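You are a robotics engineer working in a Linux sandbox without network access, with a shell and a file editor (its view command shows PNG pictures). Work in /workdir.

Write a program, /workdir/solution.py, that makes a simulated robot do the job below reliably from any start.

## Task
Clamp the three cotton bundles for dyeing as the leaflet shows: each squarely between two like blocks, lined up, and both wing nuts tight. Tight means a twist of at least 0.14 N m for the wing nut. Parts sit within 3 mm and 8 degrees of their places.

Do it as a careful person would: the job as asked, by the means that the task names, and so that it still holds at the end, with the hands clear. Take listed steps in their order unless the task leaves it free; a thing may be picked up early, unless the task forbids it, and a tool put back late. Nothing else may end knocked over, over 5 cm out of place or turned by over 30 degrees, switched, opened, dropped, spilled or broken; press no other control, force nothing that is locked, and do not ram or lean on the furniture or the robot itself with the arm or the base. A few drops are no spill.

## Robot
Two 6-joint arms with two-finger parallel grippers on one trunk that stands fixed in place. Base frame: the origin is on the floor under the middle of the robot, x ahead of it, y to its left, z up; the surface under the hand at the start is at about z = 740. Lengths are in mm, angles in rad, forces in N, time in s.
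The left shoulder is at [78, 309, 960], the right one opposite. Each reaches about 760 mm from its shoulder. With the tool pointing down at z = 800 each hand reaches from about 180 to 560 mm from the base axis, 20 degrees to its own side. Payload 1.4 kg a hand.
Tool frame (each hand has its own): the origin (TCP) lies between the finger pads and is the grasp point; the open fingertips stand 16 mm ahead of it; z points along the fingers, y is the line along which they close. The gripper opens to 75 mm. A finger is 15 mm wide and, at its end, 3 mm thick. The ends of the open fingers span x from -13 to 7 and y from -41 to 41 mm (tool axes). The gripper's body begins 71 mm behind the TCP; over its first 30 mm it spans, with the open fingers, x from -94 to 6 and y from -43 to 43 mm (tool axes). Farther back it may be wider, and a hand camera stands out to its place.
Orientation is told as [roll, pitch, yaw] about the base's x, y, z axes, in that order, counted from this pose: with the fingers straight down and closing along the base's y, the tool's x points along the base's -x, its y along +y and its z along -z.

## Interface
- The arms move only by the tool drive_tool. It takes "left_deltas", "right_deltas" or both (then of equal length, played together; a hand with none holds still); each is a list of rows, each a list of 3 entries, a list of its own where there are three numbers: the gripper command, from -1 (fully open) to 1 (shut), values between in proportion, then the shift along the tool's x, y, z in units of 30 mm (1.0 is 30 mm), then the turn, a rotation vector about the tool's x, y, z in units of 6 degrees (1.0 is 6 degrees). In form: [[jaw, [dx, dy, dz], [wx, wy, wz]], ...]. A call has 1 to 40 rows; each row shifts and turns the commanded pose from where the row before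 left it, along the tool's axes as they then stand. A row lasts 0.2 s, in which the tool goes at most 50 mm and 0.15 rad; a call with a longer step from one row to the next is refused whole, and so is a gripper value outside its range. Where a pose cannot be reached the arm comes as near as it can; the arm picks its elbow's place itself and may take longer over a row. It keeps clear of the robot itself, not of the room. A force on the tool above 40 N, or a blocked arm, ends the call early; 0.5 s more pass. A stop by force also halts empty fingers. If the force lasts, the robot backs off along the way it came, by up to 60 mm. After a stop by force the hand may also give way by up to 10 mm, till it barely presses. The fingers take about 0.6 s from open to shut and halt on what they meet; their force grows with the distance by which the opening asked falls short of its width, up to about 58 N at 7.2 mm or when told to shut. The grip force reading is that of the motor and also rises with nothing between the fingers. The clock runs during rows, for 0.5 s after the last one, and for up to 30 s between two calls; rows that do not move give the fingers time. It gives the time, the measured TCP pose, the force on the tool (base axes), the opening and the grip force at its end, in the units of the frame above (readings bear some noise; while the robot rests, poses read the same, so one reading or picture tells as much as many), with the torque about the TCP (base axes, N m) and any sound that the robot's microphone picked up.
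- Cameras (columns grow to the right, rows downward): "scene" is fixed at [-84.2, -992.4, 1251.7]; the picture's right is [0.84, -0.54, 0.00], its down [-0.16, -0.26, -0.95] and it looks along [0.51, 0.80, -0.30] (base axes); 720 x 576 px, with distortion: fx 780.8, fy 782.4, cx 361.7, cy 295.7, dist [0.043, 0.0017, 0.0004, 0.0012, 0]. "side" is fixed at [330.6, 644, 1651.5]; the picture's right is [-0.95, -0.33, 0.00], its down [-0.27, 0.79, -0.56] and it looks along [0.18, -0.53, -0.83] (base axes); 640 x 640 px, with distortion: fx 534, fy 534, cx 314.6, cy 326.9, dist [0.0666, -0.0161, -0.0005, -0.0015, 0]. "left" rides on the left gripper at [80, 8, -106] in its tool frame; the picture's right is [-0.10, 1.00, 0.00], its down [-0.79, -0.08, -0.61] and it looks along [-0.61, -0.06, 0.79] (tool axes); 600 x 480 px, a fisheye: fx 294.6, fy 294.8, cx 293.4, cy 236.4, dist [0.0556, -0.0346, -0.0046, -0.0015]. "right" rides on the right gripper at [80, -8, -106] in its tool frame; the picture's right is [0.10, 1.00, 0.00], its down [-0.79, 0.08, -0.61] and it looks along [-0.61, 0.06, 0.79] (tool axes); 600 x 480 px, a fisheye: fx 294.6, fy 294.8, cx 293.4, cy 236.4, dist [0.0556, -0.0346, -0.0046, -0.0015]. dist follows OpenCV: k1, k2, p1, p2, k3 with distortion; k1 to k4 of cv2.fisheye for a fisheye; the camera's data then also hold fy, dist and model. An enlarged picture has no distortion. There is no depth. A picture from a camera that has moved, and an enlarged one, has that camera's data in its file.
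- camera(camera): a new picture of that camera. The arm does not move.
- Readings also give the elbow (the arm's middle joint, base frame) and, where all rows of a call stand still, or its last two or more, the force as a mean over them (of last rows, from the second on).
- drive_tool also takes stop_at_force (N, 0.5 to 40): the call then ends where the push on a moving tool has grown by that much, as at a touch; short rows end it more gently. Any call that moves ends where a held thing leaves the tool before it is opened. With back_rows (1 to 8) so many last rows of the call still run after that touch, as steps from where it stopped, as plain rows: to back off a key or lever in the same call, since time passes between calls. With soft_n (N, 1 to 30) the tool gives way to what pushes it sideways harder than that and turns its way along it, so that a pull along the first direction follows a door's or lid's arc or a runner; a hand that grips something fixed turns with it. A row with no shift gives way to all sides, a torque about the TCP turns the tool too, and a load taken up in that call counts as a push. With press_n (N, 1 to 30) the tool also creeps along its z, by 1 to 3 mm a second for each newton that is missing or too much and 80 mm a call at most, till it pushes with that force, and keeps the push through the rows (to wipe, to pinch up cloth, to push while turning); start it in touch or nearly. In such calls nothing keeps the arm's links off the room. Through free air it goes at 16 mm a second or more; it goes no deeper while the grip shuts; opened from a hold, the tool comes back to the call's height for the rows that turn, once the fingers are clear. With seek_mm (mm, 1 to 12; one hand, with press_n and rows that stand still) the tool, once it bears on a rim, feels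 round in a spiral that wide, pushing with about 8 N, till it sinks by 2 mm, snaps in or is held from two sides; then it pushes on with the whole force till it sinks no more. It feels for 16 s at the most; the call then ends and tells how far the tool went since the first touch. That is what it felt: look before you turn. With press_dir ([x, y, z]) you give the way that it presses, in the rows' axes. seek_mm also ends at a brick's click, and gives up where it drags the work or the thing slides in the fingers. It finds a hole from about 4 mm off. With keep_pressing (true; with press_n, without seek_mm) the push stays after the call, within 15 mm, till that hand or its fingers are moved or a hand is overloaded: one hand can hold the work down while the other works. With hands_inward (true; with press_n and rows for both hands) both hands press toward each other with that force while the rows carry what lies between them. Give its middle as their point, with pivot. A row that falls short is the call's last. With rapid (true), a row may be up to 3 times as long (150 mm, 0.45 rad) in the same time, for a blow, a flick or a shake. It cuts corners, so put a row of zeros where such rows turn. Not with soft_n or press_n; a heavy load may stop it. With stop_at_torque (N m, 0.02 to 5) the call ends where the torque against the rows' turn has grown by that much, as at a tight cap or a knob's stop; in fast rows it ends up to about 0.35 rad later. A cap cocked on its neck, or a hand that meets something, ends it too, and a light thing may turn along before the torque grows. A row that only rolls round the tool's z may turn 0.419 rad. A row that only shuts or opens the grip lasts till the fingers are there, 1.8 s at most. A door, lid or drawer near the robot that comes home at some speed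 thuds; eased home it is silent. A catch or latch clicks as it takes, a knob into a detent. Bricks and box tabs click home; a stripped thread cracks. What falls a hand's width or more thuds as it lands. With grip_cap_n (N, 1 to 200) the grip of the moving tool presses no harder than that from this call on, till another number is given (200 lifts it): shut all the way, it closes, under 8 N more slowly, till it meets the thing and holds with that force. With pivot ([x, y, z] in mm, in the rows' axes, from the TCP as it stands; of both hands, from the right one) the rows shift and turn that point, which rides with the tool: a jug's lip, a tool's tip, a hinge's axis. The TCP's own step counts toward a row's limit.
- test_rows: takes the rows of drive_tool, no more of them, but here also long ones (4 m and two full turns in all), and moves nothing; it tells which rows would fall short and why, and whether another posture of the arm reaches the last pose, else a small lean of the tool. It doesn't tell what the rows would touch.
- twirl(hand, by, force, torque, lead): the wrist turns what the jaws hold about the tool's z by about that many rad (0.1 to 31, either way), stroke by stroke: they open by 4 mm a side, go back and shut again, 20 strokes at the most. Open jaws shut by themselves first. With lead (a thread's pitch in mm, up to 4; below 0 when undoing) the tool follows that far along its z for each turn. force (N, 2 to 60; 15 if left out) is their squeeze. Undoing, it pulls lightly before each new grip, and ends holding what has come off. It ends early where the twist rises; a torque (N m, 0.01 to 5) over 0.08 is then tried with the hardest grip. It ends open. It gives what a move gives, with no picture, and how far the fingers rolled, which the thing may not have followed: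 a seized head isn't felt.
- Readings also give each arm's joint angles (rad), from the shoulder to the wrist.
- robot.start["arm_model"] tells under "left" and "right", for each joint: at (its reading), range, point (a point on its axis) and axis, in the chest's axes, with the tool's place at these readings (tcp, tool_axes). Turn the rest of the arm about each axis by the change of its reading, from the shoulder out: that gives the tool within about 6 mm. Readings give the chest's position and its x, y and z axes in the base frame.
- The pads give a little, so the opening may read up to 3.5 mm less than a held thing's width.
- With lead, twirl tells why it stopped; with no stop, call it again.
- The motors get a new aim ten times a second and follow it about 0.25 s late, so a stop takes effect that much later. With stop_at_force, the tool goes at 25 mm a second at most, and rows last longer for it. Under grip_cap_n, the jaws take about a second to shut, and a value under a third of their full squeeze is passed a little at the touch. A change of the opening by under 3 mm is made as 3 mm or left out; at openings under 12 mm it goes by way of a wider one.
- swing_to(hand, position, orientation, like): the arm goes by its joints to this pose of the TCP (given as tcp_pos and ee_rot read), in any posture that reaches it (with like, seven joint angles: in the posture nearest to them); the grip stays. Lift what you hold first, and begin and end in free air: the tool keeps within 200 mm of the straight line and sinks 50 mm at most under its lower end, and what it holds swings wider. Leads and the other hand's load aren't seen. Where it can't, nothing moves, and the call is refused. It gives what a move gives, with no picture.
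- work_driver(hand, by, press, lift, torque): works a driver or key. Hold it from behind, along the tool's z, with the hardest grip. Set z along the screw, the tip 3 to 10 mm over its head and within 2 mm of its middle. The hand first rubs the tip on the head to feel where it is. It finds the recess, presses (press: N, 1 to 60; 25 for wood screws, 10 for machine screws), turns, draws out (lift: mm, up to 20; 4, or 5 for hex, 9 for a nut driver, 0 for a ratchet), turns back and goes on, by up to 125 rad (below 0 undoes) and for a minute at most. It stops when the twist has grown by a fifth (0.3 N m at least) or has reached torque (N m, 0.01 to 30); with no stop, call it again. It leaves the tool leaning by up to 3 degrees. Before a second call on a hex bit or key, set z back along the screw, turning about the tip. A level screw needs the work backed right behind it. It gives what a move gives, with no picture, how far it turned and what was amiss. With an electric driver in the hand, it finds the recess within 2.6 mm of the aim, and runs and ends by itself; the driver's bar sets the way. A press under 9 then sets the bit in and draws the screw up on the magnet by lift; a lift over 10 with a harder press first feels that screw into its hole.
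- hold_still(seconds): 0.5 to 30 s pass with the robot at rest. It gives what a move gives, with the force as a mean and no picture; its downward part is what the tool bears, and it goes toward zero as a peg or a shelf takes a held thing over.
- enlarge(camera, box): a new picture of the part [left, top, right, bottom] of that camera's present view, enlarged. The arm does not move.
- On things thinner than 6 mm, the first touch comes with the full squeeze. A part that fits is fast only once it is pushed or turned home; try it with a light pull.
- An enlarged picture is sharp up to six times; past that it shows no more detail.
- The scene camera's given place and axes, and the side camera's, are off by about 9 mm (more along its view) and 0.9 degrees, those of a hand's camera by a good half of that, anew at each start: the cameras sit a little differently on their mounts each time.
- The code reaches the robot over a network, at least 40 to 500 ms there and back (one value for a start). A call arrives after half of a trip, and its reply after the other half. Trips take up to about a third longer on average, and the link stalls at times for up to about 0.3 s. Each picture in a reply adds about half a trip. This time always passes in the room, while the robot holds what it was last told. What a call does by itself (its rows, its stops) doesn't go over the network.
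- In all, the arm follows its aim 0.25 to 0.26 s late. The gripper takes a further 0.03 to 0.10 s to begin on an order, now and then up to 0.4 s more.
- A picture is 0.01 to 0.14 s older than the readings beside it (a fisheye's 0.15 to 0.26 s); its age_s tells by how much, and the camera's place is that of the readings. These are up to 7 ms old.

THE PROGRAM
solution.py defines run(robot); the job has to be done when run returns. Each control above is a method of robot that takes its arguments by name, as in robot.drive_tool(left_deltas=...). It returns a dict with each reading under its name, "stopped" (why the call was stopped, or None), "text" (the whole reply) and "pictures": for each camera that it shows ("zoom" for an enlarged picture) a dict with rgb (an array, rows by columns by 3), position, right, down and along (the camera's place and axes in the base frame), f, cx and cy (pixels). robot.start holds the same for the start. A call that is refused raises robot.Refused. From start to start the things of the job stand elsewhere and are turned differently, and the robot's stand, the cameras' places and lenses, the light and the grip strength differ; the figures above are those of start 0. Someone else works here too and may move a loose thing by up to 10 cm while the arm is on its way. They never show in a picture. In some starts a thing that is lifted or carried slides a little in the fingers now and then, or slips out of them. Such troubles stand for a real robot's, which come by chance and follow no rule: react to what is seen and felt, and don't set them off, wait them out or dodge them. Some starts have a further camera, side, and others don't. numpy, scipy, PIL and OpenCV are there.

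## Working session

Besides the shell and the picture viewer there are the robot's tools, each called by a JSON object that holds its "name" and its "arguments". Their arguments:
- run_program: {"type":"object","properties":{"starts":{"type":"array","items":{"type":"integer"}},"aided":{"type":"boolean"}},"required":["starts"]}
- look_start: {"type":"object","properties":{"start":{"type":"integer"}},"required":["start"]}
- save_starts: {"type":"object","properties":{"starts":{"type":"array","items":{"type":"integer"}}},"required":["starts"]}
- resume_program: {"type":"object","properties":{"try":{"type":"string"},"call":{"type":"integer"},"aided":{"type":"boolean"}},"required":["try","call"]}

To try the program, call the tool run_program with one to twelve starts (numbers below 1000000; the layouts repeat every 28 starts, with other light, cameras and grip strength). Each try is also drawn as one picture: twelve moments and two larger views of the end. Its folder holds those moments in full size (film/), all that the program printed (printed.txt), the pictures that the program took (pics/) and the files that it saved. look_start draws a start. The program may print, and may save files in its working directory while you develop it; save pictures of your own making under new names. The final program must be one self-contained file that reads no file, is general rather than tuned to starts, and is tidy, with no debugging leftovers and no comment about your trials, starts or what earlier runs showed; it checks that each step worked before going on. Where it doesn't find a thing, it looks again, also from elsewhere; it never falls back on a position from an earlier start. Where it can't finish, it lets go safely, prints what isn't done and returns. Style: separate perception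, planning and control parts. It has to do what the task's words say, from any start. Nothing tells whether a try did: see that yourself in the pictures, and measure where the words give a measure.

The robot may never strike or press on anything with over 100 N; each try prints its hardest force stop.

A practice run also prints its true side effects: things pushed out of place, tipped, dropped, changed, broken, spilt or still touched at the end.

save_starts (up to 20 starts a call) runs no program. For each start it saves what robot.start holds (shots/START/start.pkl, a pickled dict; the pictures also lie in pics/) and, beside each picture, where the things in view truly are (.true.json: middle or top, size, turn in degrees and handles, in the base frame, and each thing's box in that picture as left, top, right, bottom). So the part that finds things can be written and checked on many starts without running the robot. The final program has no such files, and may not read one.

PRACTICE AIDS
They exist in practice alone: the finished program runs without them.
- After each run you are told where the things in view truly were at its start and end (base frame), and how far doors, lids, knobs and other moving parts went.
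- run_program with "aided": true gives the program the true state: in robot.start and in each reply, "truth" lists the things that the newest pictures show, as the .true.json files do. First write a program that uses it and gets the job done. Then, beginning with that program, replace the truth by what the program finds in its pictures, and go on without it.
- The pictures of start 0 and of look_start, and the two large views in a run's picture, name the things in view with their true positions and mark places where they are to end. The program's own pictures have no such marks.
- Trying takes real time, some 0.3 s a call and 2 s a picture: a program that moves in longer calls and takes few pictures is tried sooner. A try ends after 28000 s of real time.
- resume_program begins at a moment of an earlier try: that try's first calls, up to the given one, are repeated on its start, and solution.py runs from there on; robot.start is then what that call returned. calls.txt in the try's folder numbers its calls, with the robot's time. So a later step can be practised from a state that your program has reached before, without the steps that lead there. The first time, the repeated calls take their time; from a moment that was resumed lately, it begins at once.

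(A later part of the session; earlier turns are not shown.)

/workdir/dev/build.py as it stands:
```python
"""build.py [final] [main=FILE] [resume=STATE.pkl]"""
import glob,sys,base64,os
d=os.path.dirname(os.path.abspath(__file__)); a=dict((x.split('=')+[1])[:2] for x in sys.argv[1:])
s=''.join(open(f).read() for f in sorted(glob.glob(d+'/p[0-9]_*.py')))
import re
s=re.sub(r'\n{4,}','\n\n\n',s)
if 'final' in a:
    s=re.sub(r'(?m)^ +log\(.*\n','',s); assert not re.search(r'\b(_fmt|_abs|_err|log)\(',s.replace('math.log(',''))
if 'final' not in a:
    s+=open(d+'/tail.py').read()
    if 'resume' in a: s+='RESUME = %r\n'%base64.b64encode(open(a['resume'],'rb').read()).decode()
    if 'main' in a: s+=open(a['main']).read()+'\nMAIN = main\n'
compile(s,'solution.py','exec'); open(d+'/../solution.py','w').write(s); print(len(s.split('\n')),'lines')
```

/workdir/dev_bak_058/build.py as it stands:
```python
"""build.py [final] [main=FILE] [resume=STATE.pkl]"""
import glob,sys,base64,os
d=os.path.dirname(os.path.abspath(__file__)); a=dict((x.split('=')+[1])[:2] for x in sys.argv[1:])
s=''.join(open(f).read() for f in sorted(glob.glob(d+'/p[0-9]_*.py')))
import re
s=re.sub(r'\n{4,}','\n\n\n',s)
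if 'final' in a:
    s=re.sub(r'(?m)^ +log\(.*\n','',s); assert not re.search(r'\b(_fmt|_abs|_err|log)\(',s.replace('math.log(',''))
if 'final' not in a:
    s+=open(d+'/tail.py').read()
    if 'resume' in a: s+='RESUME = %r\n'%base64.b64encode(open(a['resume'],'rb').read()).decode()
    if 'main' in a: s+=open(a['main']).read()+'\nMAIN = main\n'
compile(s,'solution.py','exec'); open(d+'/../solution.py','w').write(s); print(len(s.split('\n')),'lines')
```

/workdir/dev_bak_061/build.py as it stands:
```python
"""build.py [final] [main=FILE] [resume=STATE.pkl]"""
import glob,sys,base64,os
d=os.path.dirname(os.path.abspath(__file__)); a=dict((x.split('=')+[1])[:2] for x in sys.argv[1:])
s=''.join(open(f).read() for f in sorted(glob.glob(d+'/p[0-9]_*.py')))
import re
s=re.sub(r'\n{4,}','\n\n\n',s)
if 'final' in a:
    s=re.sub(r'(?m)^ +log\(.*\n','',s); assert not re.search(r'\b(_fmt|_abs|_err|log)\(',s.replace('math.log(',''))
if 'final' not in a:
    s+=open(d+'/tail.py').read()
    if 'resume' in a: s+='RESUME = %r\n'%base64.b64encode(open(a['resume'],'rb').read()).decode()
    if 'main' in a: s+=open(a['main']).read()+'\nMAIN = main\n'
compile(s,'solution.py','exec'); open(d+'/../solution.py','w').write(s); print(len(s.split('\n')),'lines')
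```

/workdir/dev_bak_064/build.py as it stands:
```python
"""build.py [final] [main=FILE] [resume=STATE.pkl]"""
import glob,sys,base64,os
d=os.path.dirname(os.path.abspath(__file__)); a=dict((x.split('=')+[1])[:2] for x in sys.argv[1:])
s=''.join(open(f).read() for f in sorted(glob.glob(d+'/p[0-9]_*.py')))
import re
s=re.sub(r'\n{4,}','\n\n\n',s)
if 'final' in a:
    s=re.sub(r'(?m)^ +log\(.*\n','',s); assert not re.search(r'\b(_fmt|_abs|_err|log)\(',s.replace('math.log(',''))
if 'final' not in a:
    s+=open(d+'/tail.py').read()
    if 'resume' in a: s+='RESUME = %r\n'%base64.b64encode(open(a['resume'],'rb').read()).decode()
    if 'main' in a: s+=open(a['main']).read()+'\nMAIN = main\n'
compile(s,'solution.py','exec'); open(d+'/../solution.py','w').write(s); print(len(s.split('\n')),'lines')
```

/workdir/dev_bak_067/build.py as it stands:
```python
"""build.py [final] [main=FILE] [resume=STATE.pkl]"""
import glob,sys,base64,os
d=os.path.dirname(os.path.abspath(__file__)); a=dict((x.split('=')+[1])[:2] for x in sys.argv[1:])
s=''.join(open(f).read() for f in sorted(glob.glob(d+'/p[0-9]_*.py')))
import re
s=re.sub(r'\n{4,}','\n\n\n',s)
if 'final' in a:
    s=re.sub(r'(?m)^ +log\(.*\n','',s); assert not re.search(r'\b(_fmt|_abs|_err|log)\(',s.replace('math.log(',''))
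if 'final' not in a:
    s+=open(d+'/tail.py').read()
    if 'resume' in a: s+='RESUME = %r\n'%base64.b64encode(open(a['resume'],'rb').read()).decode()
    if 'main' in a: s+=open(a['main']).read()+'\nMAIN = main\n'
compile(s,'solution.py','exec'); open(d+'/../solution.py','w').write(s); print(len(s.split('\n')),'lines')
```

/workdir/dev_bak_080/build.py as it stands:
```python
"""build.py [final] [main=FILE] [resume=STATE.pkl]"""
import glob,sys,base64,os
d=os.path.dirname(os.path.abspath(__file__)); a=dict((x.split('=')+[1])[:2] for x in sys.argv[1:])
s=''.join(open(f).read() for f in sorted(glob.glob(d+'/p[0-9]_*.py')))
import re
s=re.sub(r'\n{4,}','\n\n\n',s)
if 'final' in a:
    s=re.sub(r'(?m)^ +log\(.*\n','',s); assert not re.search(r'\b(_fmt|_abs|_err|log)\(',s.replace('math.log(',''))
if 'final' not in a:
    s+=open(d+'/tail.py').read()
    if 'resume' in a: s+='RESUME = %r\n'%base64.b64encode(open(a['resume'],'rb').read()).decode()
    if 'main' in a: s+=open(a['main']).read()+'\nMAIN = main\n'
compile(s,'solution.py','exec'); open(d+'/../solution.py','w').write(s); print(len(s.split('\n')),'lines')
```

View /workdir/runs/089_start325/film.png

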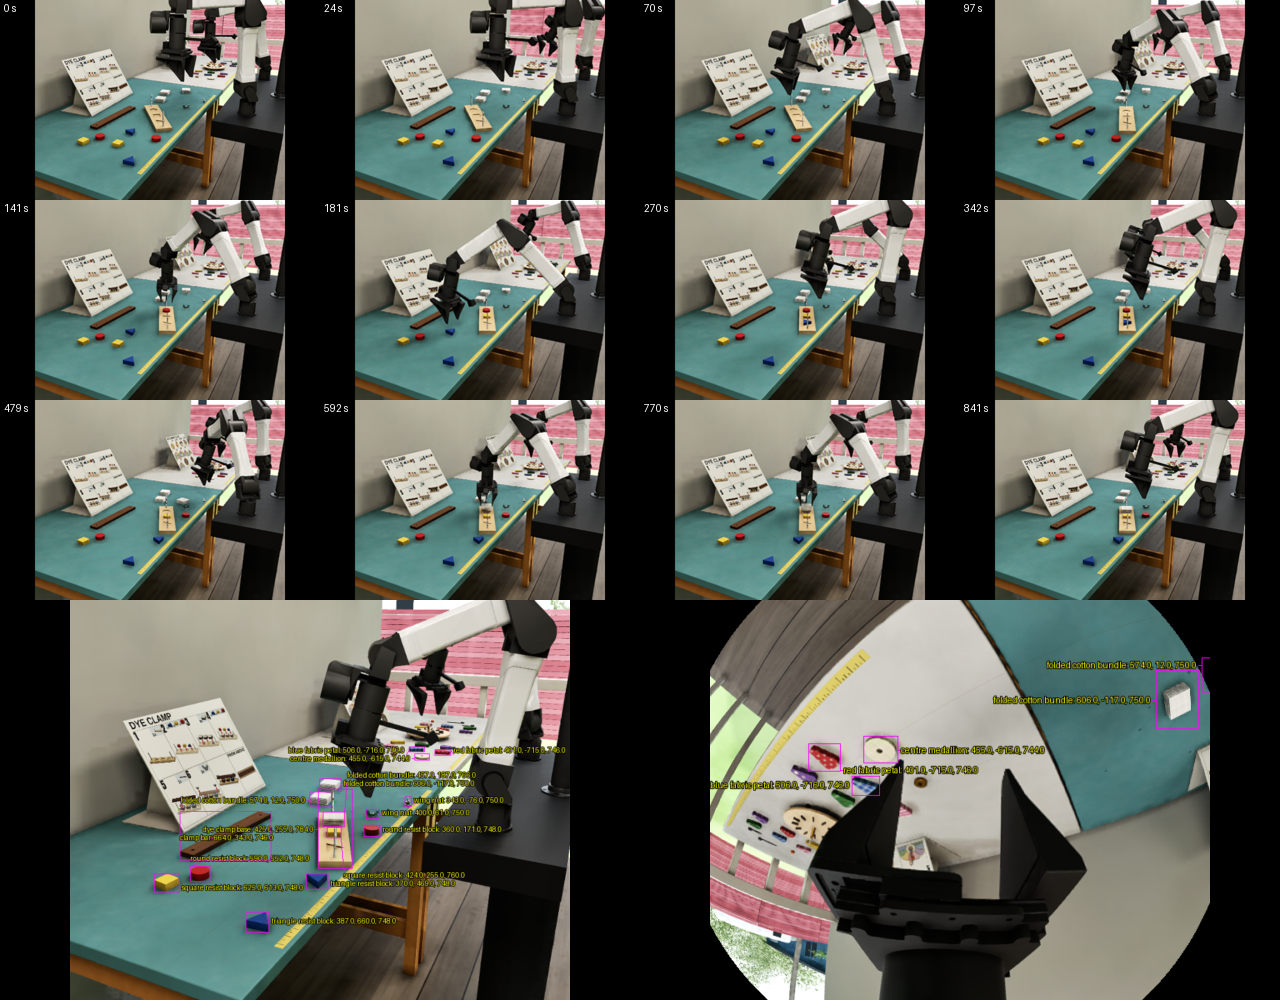

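View /workdir/runs/089_start333/film.png

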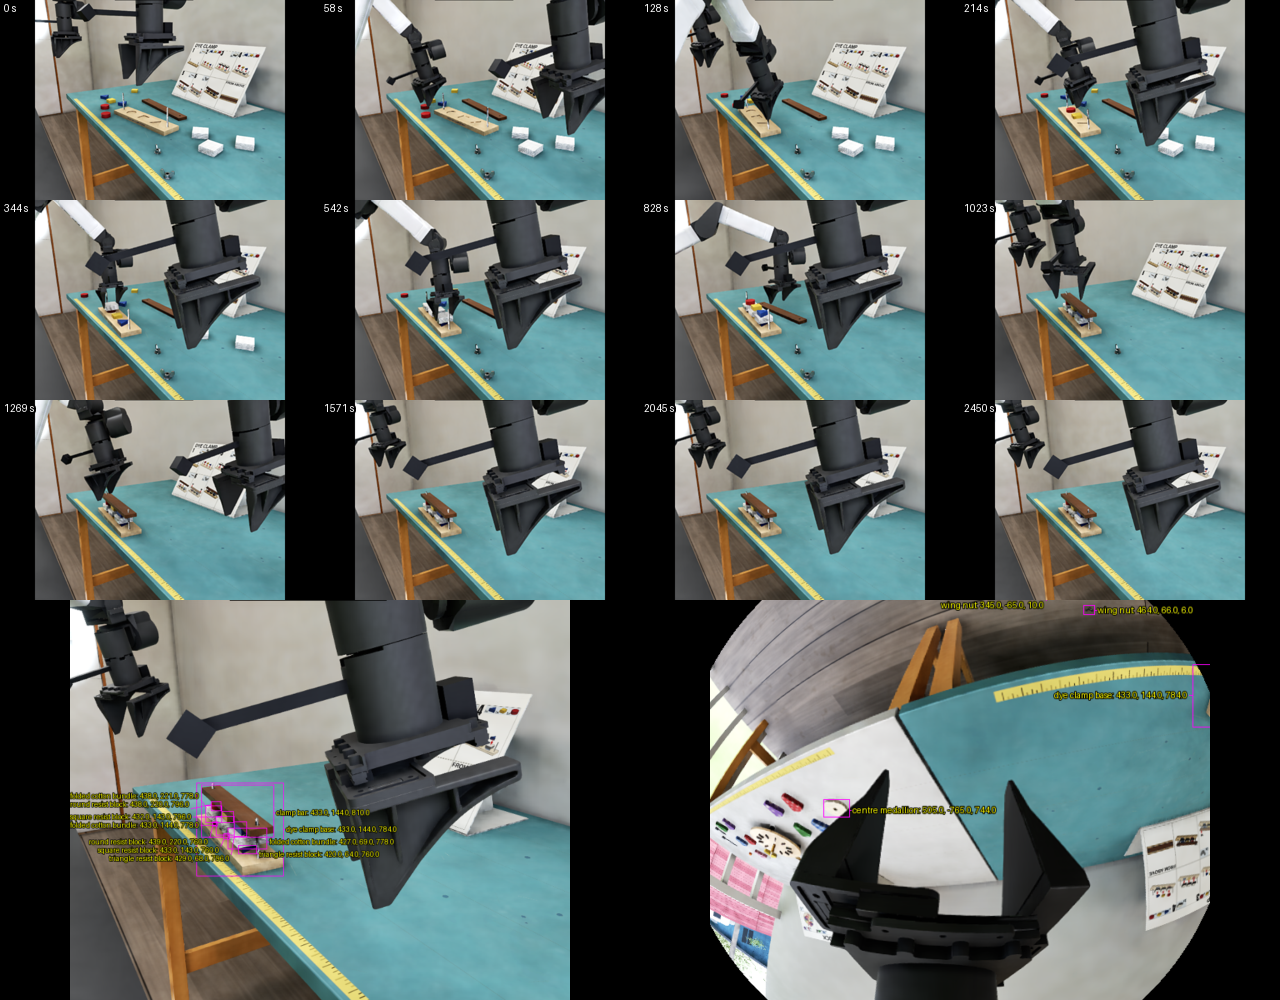

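```bash
cd /workdir; ls runs/089_start325 runs/089_start325/pics | head -20; head -30 runs/089_start325/calls.txt; cat dev/pics.py; cat dev/lib.py
```

```text
runs/089_start325:
calls.txt
film
film.png
pics
printed.txt
solution.py

runs/089_start325/pics:
000_left.json
000_left.png
000_right.json
000_right.png
000_scene.json
000_scene.png
000_side.json
000_side.png
001_zoom.json
001_zoom.png
002_left.json
1 0.2 s enlarge
2 1.0 s camera
3 5.0 s enlarge
4 5.9 s camera
5 12.0 s enlarge
6 13.5 s enlarge
7 15.0 s enlarge
8 16.2 s enlarge
9 17.5 s enlarge
10 24.1 s drive_tool
11 28.7 s drive_tool
12 29.0 s camera
13 33.5 s enlarge
14 38.0 s drive_tool
15 38.3 s camera
16 41.6 s enlarge
17 47.1 s drive_tool
18 47.5 s camera
19 54.6 s drive_tool
20 55.0 s camera
21 62.2 s drive_tool
22 62.6 s camera
23 69.7 s drive_tool
24 70.0 s camera
25 75.0 s drive_tool
26 75.3 s camera
27 82.8 s drive_tool
28 83.1 s camera
29 87.2 s drive_tool
30 89.6 s drive_tool
"""pics.py RUN call... -> m.png"""
from fitview import *
run=folder(sys.argv[1]); ims=[]
for c in map(int,sys.argv[2:]):
    im=picture(run,c)['rgb'].copy(); im=cv2.resize(im,(600,int(600*im.shape[0]/im.shape[1]))); cv2.putText(im,'c%d'%c,(4,22),0,.7,(255,0,0),2); ims.append(im)
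mont(ims,cols=min(3,len(ims)),w=600 if len(ims)<7 else 480)
import glob,os,pickle,sys
_d=os.path.dirname(os.path.abspath(__file__))
for _f in sorted(glob.glob(_d+'/p[0-9]_*.py')): exec(compile(open(_f).read(),_f,'exec'))
from mont import mont
sys.path.insert(0,'/workdir')
np.set_printoptions(precision=2,suppress=True,linewidth=200)
def overlay(view,items,S=2,crop=None):
    im=cv2.resize(view.rgb.astype(np.uint8),None,fx=S,fy=S,interpolation=cv2.INTER_CUBIC); allp=[]
    for shape,place in items:
        e=project_edges(view,shape,place); allp.append(e.uv)
        for p,o in zip(e.uv,e.outline): cv2.circle(im,tuple(int(round(x*16)) for x in (p+.5)*S-.5),14,(255,0,255) if o else (0,255,0),-1,cv2.LINE_AA,4)
    if crop and len(np.vstack(allp)):
        p=np.vstack(allp)*S; c=(p.min(0)+p.max(0))/2; r=(p.max(0)-p.min(0)).max()/2+crop
        im=cv2.getRectSubPix(im,(int(2*r),int(2*r)),tuple(c))
    return im
def true_pose(t): return level_pose(t['centre'][0],t['centre'][1],t['foot_top_z'][0],t['yaw']*DEG)
def reading_pose(r,h): return pose(Rotation.from_euler('xyz',r[h+'_ee_rot']).as_matrix()@FINGERS_DOWN,r[h+'_tcp_pos'])
def restored(run,call):
    from layouts import start
    run=run if '/' in run else glob.glob(f'/workdir/runs/{run}*')[0]
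    fs=sorted(glob.glob(run+'/state_*.pkl')); f=[x for x in fs if int(x[-8:-4])<=call][-1]; st=pickle.load(open(f,'rb'))
    class R: pass
    r=R(); r.start=start(int(run.split('start')[-1])%28); job=Job(r)
    t=open(_d+'/tail.py').read(); exec(t[t.index('def _restore'):t.index('def checkpoint')],globals()); _restore(job,st); return job
```

```bash
cd /workdir/dev; python build.py
```

```text
2585 lines
```

{"name": "run_program", "arguments": {"starts": [325,333], "aided": true}}

```text
start 325: the program ran to its end; ended at 1835 s after 841 calls; force stops 0; side effects: none; picture: runs/090_start325/film.png
truly, at the start (base frame, mm): dye clamp base middle [477.0, 258.0, 784.0], turned 129.0 degrees; round resist block middle [378.0, 462.0, 748.0], turned -80.0 degrees; round resist block middle [590.0, 552.0, 748.0], turned -119.0 degrees; folded cotton bundle middle [574.0, 12.0, 750.0], turned 7.0 degrees; square resist block middle [491.0, 569.0, 748.0], turned -90.0 degrees; square resist block middle [625.0, 613.0, 748.0], turned 81.0 degrees; folded cotton bundle middle [606.0, -117.0, 750.0], turned -83.0 degrees; triangle resist block middle [387.0, 660.0, 748.0], turned -54.0 degrees; triangle resist block middle [508.0, 457.0, 748.0], turned -74.0 degrees; folded cotton bundle middle [504.0, -215.0, 750.0], turned -67.0 degrees; clamp bar middle [664.0, 343.0, 746.0], turned -94.0 degrees; wing nut middle [400.0, 61.0, 750.0], turned -155.0 degrees; wing nut middle [343.0, -76.0, 750.0], turned -69.0 degrees
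truly, at the end (base frame, mm): dye clamp base middle [411.0, 257.0, 784.0], turned 114.0 degrees; round resist block middle [441.0, 187.0, 760.0], turned -162.0 degrees; round resist block middle [441.0, 188.0, 796.0], turned -161.0 degrees; folded cotton bundle middle [380.0, 327.0, 778.0], turned 23.0 degrees; square resist block middle [411.0, 256.0, 760.0], turned -67.0 degrees; square resist block middle [412.0, 256.0, 796.0], turned 114.0 degrees; folded cotton bundle middle [411.0, 256.0, 778.0], turned 114.0 degrees; triangle resist block middle [388.0, 324.0, 796.0], turned -127.0 degrees; triangle resist block middle [389.0, 324.0, 760.0], turned -127.0 degrees; folded cotton bundle middle [441.0, 187.0, 778.0], turned 114.0 degrees; clamp bar middle [411.0, 257.0, 810.0], turned 114.0 degrees; wing nut middle [463.0, 138.0, 826.0], turned -41.0 degrees; wing nut middle [359.0, 376.0, 826.0], turned -26.0 degrees; centre medallion middle [455.0, -615.0, 744.0], turned -90.0 degrees; red fabric petal middle [401.0, -715.0, 746.0], turned -88.0 degrees; blue fabric petal middle [506.0, -716.0, 746.0], turned -79.0 degrees
The three bundles are clamped and both wing nuts are tight.
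ro(-0 1|-0) sq(-1 0|-1) tr(-0 -0|-1) bu(-0 1|0) bu(-1 0|0) bu(1 -0|-1) ro(1 1|0) sq(-1 -1|0) tr(0 1|-1) ba(0 0|0) nu(0 1|826) nu(-0 -1|826)
calls 841 sim 1834.5 cpu 318 missing []

start 333: the program ran to its end; ended at 1683 s after 781 calls; force stops 0; side effects: none; picture: runs/090_start333/film.png
truly, at the start (base frame, mm): dye clamp base middle [517.0, 87.0, 784.0], turned -79.0 degrees; round resist block middle [412.0, 212.0, 748.0], turned -105.0 degrees; round resist block middle [446.0, 316.0, 748.0], turned -87.0 degrees; folded cotton bundle middle [614.0, -128.0, 750.0], turned -133.0 degrees; square resist block middle [502.0, 389.0, 748.0], turned -83.0 degrees; square resist block middle [683.0, 500.0, 748.0], turned -127.0 degrees; folded cotton bundle middle [569.0, -223.0, 750.0], turned -75.0 degrees; triangle resist block middle [506.0, 469.0, 748.0], turned -66.0 degrees; triangle resist block middle [536.0, 313.0, 748.0], turned -67.0 degrees; folded cotton bundle middle [677.0, -254.0, 750.0], turned -52.0 degrees; clamp bar middle [650.0, 165.0, 746.0], turned -90.0 degrees; wing nut middle [436.0, -149.0, 750.0], turned -103.0 degrees; wing nut middle [393.0, -262.0, 750.0], turned -52.0 degrees
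truly, at the end (base frame, mm): dye clamp base middle [436.0, 103.0, 784.0], turned -110.0 degrees; round resist block middle [461.0, 175.0, 760.0], turned 164.0 degrees; round resist block middle [461.0, 175.0, 796.0], turned -49.0 degrees; folded cotton bundle middle [436.0, 103.0, 778.0], turned -110.0 degrees; square resist block middle [435.0, 103.0, 760.0], turned -110.0 degrees; square resist block middle [435.0, 102.0, 796.0], turned 160.0 degrees; folded cotton bundle middle [461.0, 174.0, 778.0], turned -110.0 degrees; triangle resist block middle [411.0, 30.0, 760.0], turned -110.0 degrees; triangle resist block middle [405.0, 38.0, 796.0], turned 10.0 degrees; folded cotton bundle middle [410.0, 31.0, 778.0], turned -110.0 degrees; clamp bar middle [435.0, 103.0, 810.0], turned -110.0 degrees; wing nut middle [392.0, -20.0, 826.0], turned 29.0 degrees; wing nut middle [479.0, 225.0, 826.0], turned -83.0 degrees; centre medallion middle [505.0, -765.0, 744.0], turned -90.0 degrees
The three bundles are clamped and both wing nuts are tight.
ro(-0 -1|0) sq(0 -1|0) tr(1 -1|0) bu(1 -1|0) bu(0 0|0) bu(1 0|0) ro(-0 -1|-0) sq(1 -1|0) tr(1 0|0) ba(0 -1|0) nu(1 -1|826) nu(1 1|826)
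calls 781 sim 1682.5 cpu 265 missing []
```

```bash
cd /workdir; awk '{printf "%s:%d%s ", $1, $2, substr($4,1,1)} END {print ""}' runs/089_start325/calls.txt | fold -w 200 | head -16; echo; grep -E "TROUBLE|askew|> |CHECK" runs/090_start325/log.txt | head -70 | cut -c1-140
```

```text
1:0e 2:1c 3:5e 4:5c 5:12e 6:13e 7:15e 8:16e 9:17e 10:24d 11:28d 12:29c 13:33e 14:38d 15:38c 16:41e 17:47d 18:47c 19:54d 20:55c 21:62d 22:62c 23:69d 24:70c 25:75d 26:75c 27:82d 28:83c 29:87d 30:89d 31:
92d 32:94d 33:96d 34:97c 35:104d 36:104c 37:107d 38:110d 39:111d 40:112e 41:119d 42:119c 43:120e 44:122d 45:123c 46:124e 47:126d 48:126c 49:127e 50:129d 51:129c 52:130e 53:132d 54:132c 55:133e 56:135d
 57:137d 58:139d 59:139c 60:141e 61:146d 62:146c 63:149d 64:152d 65:154d 66:155e 67:160d 68:160c 69:161e 70:163d 71:163c 72:164e 73:166d 74:167c 75:168e 76:170d 77:171d 78:173d 79:174c 80:175e 81:180d
 82:180c 83:183d 84:186d 85:188d 86:188e 87:193d 88:194c 89:195e 90:197d 91:197c 92:198e 93:200d 94:202d 95:204d 96:204c 97:206e 98:212d 99:216d 100:217c 101:225d 102:225c 103:234d 104:243d 105:243c 1
06:254d 107:261d 108:261c 109:264d 110:265c 111:269e 112:277d 113:281d 114:282c 115:289e 116:305d 117:309d 118:310c 119:319d 120:324d 121:324c 122:337d 123:342d 124:342c 125:349d 126:352d 127:352c 128
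:360d 129:361c 130:362e 131:364d 132:365c 133:367d 134:367c 135:369e 136:371d 137:371c 138:374d 139:377d 140:379d 141:383d 142:383c 143:384e 144:385c 145:387d 146:389d 147:390d 148:392d 149:396d 150:3
97c 151:398e 152:400d 153:401c 154:402e 155:404d 156:407d 157:409d 158:413d 159:414c 160:415e 161:417d 162:419d 163:420d 164:422d 165:428d 166:432d 167:432c 168:436d 169:436c 170:439d 171:443d 172:445
d 173:449d 174:449c 175:451e 176:454d 177:456d 178:457d 179:459d 180:466d 181:472d 182:472c 183:478d 184:479c 185:484d 186:484c 187:488d 188:491d 189:493d 190:493e 191:498d 192:498c 193:500e 194:502d 
195:502c 196:503e 197:505d 198:505c 199:506e 200:508d 201:510d 202:510c 203:512e 204:514d 205:514c 206:516e 207:518d 208:522d 209:524d 210:524e 211:525c 212:527d 213:527c 214:529e 215:531d 216:531c 21
7:533e 218:535d 219:535c 220:536e 221:538d 222:538c 223:539e 224:542d 225:542c 226:543e 227:545d 228:545c 229:546e 230:548d 231:549c 232:550e 233:552d 234:552c 235:553e 236:555d 237:555c 238:557e 239:
559d 240:559c 241:560e 242:562d 243:564d 244:564c 245:565e 246:568d 247:568c 248:570e 249:572d 250:576d 251:578d 252:578e 253:579c 254:581d 255:581c 256:582e 257:584d 258:585c 259:586e 260:588d 261:58
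8c 262:589e 263:591d 264:591c 265:592e 266:594d 267:596d 268:597c 269:598e 270:601d 271:601c 272:602e 273:605d 274:605c 275:607d 276:608c 277:609e 278:611d 279:612c 280:613e 281:615d 282:619d 283:621d
 284:621e 285:623d 286:624c 287:625e 288:627d 289:627c 290:628e 291:630d 292:631c 293:632e 294:634d 295:634c 296:635e 297:637d 298:637c 299:638e 300:640d 301:640c 302:641e 303:643d 304:644c 305:645e 3
06:647d 307:647c 308:648e 309:650d 310:650c 311:651e 312:653d 313:654c 314:654e 315:656d 316:658d 317:659c 318:660e 319:663d 320:663c 321:664e 322:666d 323:667c 324:669d 325:669c 326:671e 327:673d 328
:673c 329:675e 330:677d 331:680d 332:682d 333:683e 334:685d 335:685c 336:687e 337:689d 338:689c 339:690e 340:692d 341:693c 342:694e 343:696d 344:698d 345:698c 346:699e 347:702d 348:702c 349:704e 350:7
06d 351:709d 352:711d 353:712e 354:712c 355:715d 356:715c 357:716e 358:718d 359:719c 360:720e 361:722d 362:722c 363:723e 364:725d 365:725c 366:726e 367:728d 368:729c 369:730e 370:732d 371:732c 372:733

[0 0s] > survey
[64 193s] CHECKPOINT slide_base 
[72 214s] CHECKPOINT slide_base 
[80 235s] CHECKPOINT fill 
[80 235s] > supply lower round block 
[80 235s] > take round0 left
[87 254s] > insert round0 lower round block
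[101 272s] CHECKPOINT fill 
[101 272s] > supply lower square block 
[101 272s] > take square1 left
[107 287s] > insert square1 lower square block
[124 309s] CHECKPOINT fill 
[124 309s] > supply lower triangle block 
[124 309s] > take triangle5 left
[130 324s] > insert triangle5 lower triangle block
[150 348s] CHECKPOINT fill 
[150 348s] > supply bundle on the round block 
[150 348s] > take bundle6 right
[157 367s] TROUBLE in take the bundle has moved
[157 367s] TROUBLE in supply the bundle has moved
[157 367s] TROUBLE in fill the bundle has moved
[157 367s] > recover
[157 367s] CHECKPOINT fill 
[157 367s] > supply bundle on the round block 
[157 367s] > bring bundle6  
[157 367s] > take bundle6 right
[164 385s] > set_down bundle6 
[171 401s] CHECKPOINT fill 
[171 401s] > supply bundle on the round block 
[171 401s] > take bundle6 left
[178 428s] > insert bundle6 bundle on the round block
[194 448s] CHECKPOINT fill 
[194 448s] > supply bundle on the square block 
[194 448s] > bring bundle7  
[194 448s] > take bundle7 right
[200 471s] > set_down bundle7 
[207 487s] CHECKPOINT fill 
[207 487s] > supply bundle on the square block 
[207 487s] > take bundle7 left
[214 512s] > insert bundle7 bundle on the square block
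[227 531s] CHECKPOINT fill 
[227 531s] > supply bundle on the triangle block 
[227 531s] > bring bundle8  
[227 531s] > take bundle8 left
[232 547s] > set_down bundle8 
[239 564s] CHECKPOINT fill 
[239 564s] > supply bundle on the triangle block 
[239 564s] > take bundle8 left
[245 578s] > insert bundle8 bundle on the triangle block
[261 598s] CHECKPOINT fill 
[261 598s] > supply upper round block 
[261 598s] > take round3 left
[267 612s] > insert round3 upper round block
[289 640s] CHECKPOINT fill 
[289 640s] > supply upper round block 
[289 640s] > take round3 left
[296 656s] > insert round3 upper round block
[318 680s] CHECKPOINT fill 
[318 680s] > supply upper square block 
[318 680s] > bring square4  
[318 680s] CHECKPOINT draw_in square4  
[329 713s] CHECKPOINT fill 
[329 713s] > supply upper square block 
[329 713s] > take square4 left
[335 729s] > insert square4 upper square block
[369 772s] CHECKPOINT fill 
[369 772s] > supply upper square block 
[369 772s] > take square4 left
[376 784s] > insert square4 upper square block
[398 810s] CHECKPOINT fill 
```

```bash
cd /workdir/dev; export OMP_NUM_THREADS=1 OPENBLAS_NUM_THREADS=1; python pics.py 089_start325 96 100 102 105 108 110 111 114 115 118 121 124; sed -n 1,66p ../runs/090_start325/log.txt | cut -c1-170 | head -5; grep -E "^\[([0-9]|[1-5][0-9]|6[0-4]) " ../runs/090_start325/log.txt | grep -E "adopt|FAIL|calib|drive" | cut -c1-150 | head -70
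```

```text
[0 0s] > survey
[1 0s] calibrate True 0.86 (-0.7 1.6 2.6|0.0 0.2 -0.0)
[2 0s]   adopt #7 round 0 OK sup 0.92 shown 1.00 d 437 (0.9 0.2 4.9|0.3 2.6 0.2) err [-13.4   2.5   0. ] -0.5
[2 0s]   adopt #8 round 3 OK sup 0.95 shown 1.00 d 559 (1.6 1.8 0.0|0.2 -0.1 -0.8) err [-29.   10.1  -0. ] 0.2
[2 0s]   adopt #9 square 1 FAIL sup 0.96 shown 0.51 d 507 (5.8 5.1 -4.3|-0.0 0.2 -0.2) 
[1 0s] calibrate True 0.86 (-0.7 1.6 2.6|0.0 0.2 -0.0)
[2 0s]   adopt #7 round 0 OK sup 0.92 shown 1.00 d 437 (0.9 0.2 4.9|0.3 2.6 0.2) err [-13.4   2.5   0. ] -0.5
[2 0s]   adopt #8 round 3 OK sup 0.95 shown 1.00 d 559 (1.6 1.8 0.0|0.2 -0.1 -0.8) err [-29.   10.1  -0. ] 0.2
[2 0s]   adopt #9 square 1 FAIL sup 0.96 shown 0.51 d 507 (5.8 5.1 -4.3|-0.0 0.2 -0.2) 
[2 0s]   adopt #10 triangle 2 OK sup 0.95 shown 1.00 d 477 (2.6 6.1 -2.1|0.3 -1.9 60.4) err [-23.   -4.7  -0. ] 2.6
[2 0s]   adopt #11 triangle 5 OK sup 0.94 shown 1.00 d 501 (-1.4 -0.5 0.6|-1.4 1.1 -4.0) err [-20.2   2.8  -0. ] 4.1
[3 0s] calibrate True 0.85 (0.4 3.4 -8.0|-0.1 -0.4 -0.3)
[4 0s]   adopt #19 bundle 6 OK sup 0.86 shown 0.89 d 464 (2.1 0.2 -0.1|16.5 -11.8 8.7) err [ 26.1 -70.1   0. ] 7.0
[4 0s]   adopt #20 bundle 7 FAIL sup 0.16 shown 0.57 d 457 (-49.2 -36.2 43.1|0.3 -8.7 14.9) 
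[4 0s]   adopt #21 bundle 7 FAIL sup 0.97 shown 0.60 d 514 (4.1 1.3 9.5|-8.5 0.8 -6.6) 
[4 0s]   adopt #23 base 10 FAIL sup 0.42 shown 0.67 d 461 (24.2 -17.4 15.6|-16.8 -4.0 -5.1) 
[4 0s]   adopt #25 base 10 FAIL sup 0.45 shown 0.67 d 455 (-5.1 -19.7 19.9|-17.4 -5.5 -4.1) 
[4 0s]   adopt #26 bar 9 OK sup 0.84 shown 0.72 d 453 (-34.5 17.0 25.1|-8.0 10.8 -7.8) err [-329.3 -224.4    0. ] 67.8
[5 0s]   adopt #27 nut 11 FAIL sup 0.52 shown 1.00 d 374 (-0.8 -2.7 3.2|4.2 4.5 -4.2) 
[6 0s]   adopt #28 nut 11 FAIL sup 0.55 shown 1.00 d 439 (17.8 -2.4 -31.5|-0.6 -0.6 -33.1) 
[7 0s]   adopt #29 nut 11 FAIL sup 0.26 shown 1.00 d 564 (9.4 4.1 -8.4|-1.5 3.0 23.4) 
[8 0s]   adopt #30 nut 11 FAIL sup 0.32 shown 1.00 d 566 (-2.1 -11.6 -6.5|0.6 1.6 12.5) 
[9 0s]   adopt #31 nut 11 FAIL sup 0.43 shown 1.00 d 494 (7.2 14.0 -32.0|3.4 -0.3 62.6) 
[10 23s] drive_tool right 24  [326.0, -462.4, 973.0] F [0.34, -0.21, 0.95] T [0.0, 0.03, 0.0] w 75.0 0.1 J -0.69 -0.12 0.00 2.01 0.78 1.32 0.08 
[11 28s] drive_tool left 19  [373.3, 168.7, 930.8] F [0.3, 0.13, 0.82] T [0.03, 0.03, 0.0] w 75.0 0.0 J 0.39 0.16 0.00 1.83 0.84 1.55 0.01 
[12 28s]   measure #35 bar 9 FAIL sup 0.08 shown 0.45 d 280 (77.0 -69.0 -17.4|0.2 -0.7 -8.8) 
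[12 28s]   adopt #36 bundle 7 OK sup 0.95 shown 1.00 d 451 (-23.6 -21.7 -25.2|2.3 -0.9 -1.5) err [-34.5  -9.1  -0. ] -3.6
[12 28s]   adopt #37 bundle 8 OK sup 0.93 shown 1.00 d 545 (-21.6 7.6 2.0|2.2 0.8 -1.1) err [-42.5  -0.3  -0. ] -3.4
[12 28s]   adopt #39 base 10 OK sup 0.77 shown 0.92 d 338 (2.8 9.0 -13.3|-1.3 0.2 0.9) err [ 0.8 -7.4 -0.1] -2.9
[13 28s]   adopt #40 nut 11 OK sup 0.81 shown 1.00 d 403 (-0.2 -0.2 7.4|1.1 -0.2 -13.0) err [-10.9  -3.4   0. ] -2.2
[14 38s] drive_tool left 13  [485.2, 127.4, 905.4] F [2.95, -0.97, 0.22] T [0.03, 0.03, -0.01] w 75.0 0.1 J 0.38 0.68 0.00 1.20 1.00 1.57 0.08 
[15 38s]   measure #42 bar 9 FAIL sup 0.04 shown 0.34 d 261 (0.6 -2.7 -0.1|-0.0 0.0 -0.9) 
[16 44s] drive_tool left 18  [447.8, 405.7, 928.9] F [1.42, 0.78, 0.66] T [0.0, 0.0, 0.01] w 75.0 0.2 J -0.27 0.43 0.00 1.50 0.95 1.56 0.03 
[17 44s]   adopt #55 square 1 OK sup 0.95 shown 1.00 d 354 (1.6 -1.2 0.8|-0.3 -0.4 0.1) err [-4.8 -3.1  0. ] 0.1
[17 44s]   adopt #56 square 4 FAIL sup 0.94 shown 0.67 d 444 (-0.0 -2.3 1.0|-0.3 0.4 2.2) 
[17 44s]   adopt #57 square 4 FAIL sup 0.94 shown 0.67 d 444 (6.5 -1.1 0.9|0.3 -0.3 -7.7) 
[18 52s] drive_tool right 21  [363.5, -161.8, 966.2] F [0.11, 0.27, 1.09] T [0.01, 0.02, -0.01] w 75.0 0.0 J 0.30 -0.05 0.00 1.98 0.72 1.37 0.24 
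[19 52s]   measure #62 bundle 6 FAIL sup 0.31 shown 0.64 d 366 (-10.9 -29.0 -4.1|-2.1 1.4 7.5) 
[19 52s]   measure #63 bundle 7 FAIL sup 0.28 shown 0.87 d 475 (-8.7 -13.9 2.2|-1.2 0.9 -1.8) 
[19 52s]   measure #64 bundle 8 FAIL sup 0.27 shown 0.63 d 374 (-27.7 -1.1 -8.8|0.3 0.4 -0.1) 
[19 52s]   measure #65 bar 9 FAIL sup 0.35 shown 1.00 d 435 (-12.4 26.5 -12.2|3.6 2.1 -0.0) 
[20 52s]   adopt #66 nut 12 FAIL sup 0.55 shown 1.00 d 322 (2.5 -10.2 -30.7|6.1 5.4 -7.8) 
[21 52s]   adopt #67 nut 12 FAIL sup 0.33 shown 1.00 d 443 (10.1 -4.3 -5.1|0.5 4.5 -65.8) 
[22 52s]   adopt #68 nut 12 FAIL sup 0.54 shown 1.00 d 417 (-9.8 -25.8 -41.2|0.1 4.1 40.4) 
[23 62s] drive_tool right 13  [473.2, -116.8, 942.3] F [1.33, 0.81, 0.3] T [0.0, -0.02, 0.05] w 75.0 0.0 J 0.32 0.42 0.00 1.51 0.72 1.38 0.26 
[24 62s]   measure #75 bundle 6 FAIL sup 0.40 shown 0.60 d 292 (10.4 -25.8 -1.7|-0.9 -2.3 13.8) 
[24 62s]   measure #76 bundle 7 FAIL sup 0.01 shown 0.83 d 363 (-0.2 -17.3 1.9|-0.8 -0.2 -1.7) 
[24 62s]   measure #77 bundle 8 FAIL sup 0.44 shown 0.61 d 293 (-20.7 -14.0 -2.8|-1.5 0.4 13.5) 
[24 62s]   adopt #78 square 4 FAIL sup 0.38 shown 1.00 d 474 (0.8 13.8 -9.1|-0.6 2.3 34.6) 
[24 62s]   adopt #79 bundle 7 OK sup 0.88 shown 0.74 d 302 (-0.4 0.5 -1.8|3.0 -1.3 0.3) err [ 21.  -36.2  -0. ] 15.7
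[25 62s]   adopt #80 nut 12 FAIL sup 0.37 shown 1.00 d 310 (4.1 13.9 -19.6|-0.1 -1.6 7.1) 
[26 62s]   adopt #81 nut 12 FAIL sup 0.44 shown 1.00 d 320 (0.1 -8.5 -15.2|0.3 -3.5 -42.5) 
[27 62s]   adopt #82 nut 12 FAIL sup 0.35 shown 1.00 d 409 (-6.6 -4.0 12.7|1.5 -1.0 -59.2) 
[28 62s]   adopt #83 nut 12 FAIL sup 0.35 shown 1.00 d 332 (-3.4 13.9 -19.8|0.6 0.1 69.1) 
[29 75s] drive_tool right 18  [449.9, -434.1, 969.8] F [0.09, 0.12, 0.85] T [0.01, 0.0, 0.04] w 75.0 0.1 J -0.41 0.25 0.00 1.62 0.78 1.41 0.09 
[30 75s]   measure #87 bundle 6 FAIL sup 0.11 shown 0.66 d 354 (-27.2 9.0 -3.7|-0.8 1.2 -1.9) 
[30 75s]   measure #88 bundle 7 FAIL sup 0.00 shown 0.91 d 364 (0.0 0.0 0.0|0.0 0.0 0.0) 
[30 75s]   measure #89 bundle 8 FAIL sup 0.14 shown 0.83 d 353 (31.5 19.4 7.5|1.2 -1.4 1.9) 
[30 75s]   adopt #90 bundle 8 FAIL sup 0.52 shown 0.58 d 322 (-5.5 5.8 -4.2|-0.1 -0.4 4.7) 
[30 75s]   adopt #91 bundle 8 FAIL sup 0.31 shown 0.78 d 371 (7.4 -5.3 -5.9|-0.6 0.2 -5.7) 
[30 75s]   adopt #92 bundle 8 FAIL sup 0.35 shown 0.77 d 376 (11.2 -8.1 -5.7|-0.5 0.4 -40.1) 
[31 75s]   adopt #93 nut 12 FAIL sup 0.44 shown 1.00 d 330 (-8.8 -1.8 -16.9|0.8 0.5 -81.2) 
[32 75s]   adopt #94 nut 12 FAIL sup 0.46 shown 1.00 d 360 (-7.6 7.2 -1.8|0.6 -0.5 39.8) 
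[33 85s] drive_tool left 16  [378.9, 176.0, 928.7] F [0.01, 0.24, 0.23] T [0.03, 0.02, 0.03] w 75.0 0.1 J 0.36 0.20 0.00 1.79 0.88 1.56 0.03 
[34 85s]   measure #95 bar 9 FAIL sup 0.15 shown 0.80 d 328 (-68.6 -7.6 -0.7|-0.3 -2.0 3.1) 
[34 85s]   adopt #98 bundle 8 OK sup 0.97 shown 0.93 d 450 (1.2 -1.6 -0.7|0.4 0.1 0.2) err [-9.  -7.2 -0. ] 0.4
[35 91s] drive_tool left 17  [321.7, 422.1, 936.5] F [-0.44, 0.2, 0.86] T [-0.02, 0.03, 0.01] w 75.0 0.0 J -0.45 0.02 0.00 1.97 0.91 1.56 0.04 
[36 96s] drive_tool right 17  [362.0, -166.2, 967.8] F [0.27, 0.26, 0.83] T [0.0, 0.03, -0.01] w 75.0 0.1 J 0.32 -0.07 0.00 1.98 0.72 1.42 0.17 
[37 96s]   measure #104 bundle 8 FAIL sup 0.31 shown 0.62 d 474 (20.5 17.1 13.9|0.8 -0.8 3.3) 
[37 96s]   measure #105 bar 9 FAIL sup 0.37 shown 1.00 d 472 (-7.1 -15.3 -13.6|3.3 4.4 -4.3) 
[37 96s]   adopt #106 square 4 FAIL sup 0.63 shown 0.71 d 519 (-2.0 3.8 -5.9|-0.3 2.4 40.2) 
[37 96s]   adopt #107 bundle 7 FAIL sup 0.29 shown 0.96 d 395 (10.9 5.9 -1.8|-0.1 0.1 1.3) 
[37 96s]   adopt #108 bundle 7 FAIL sup 0.65 shown 1.00 d 438 (30.0 -2.2 -28.7|-1.2 1.5 -0.4) 
[37 96s]   adopt #109 bundle 7 FAIL sup 0.41 shown 1.00 d 416 (13.1 -5.4 -15.7|-0.9 1.2 -4.2) 
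[38 96s]   adopt #110 nut 12 FAIL sup 0.58 shown 1.00 d 326 (7.1 -10.4 -27.1|3.9 3.1 -0.9) 
```

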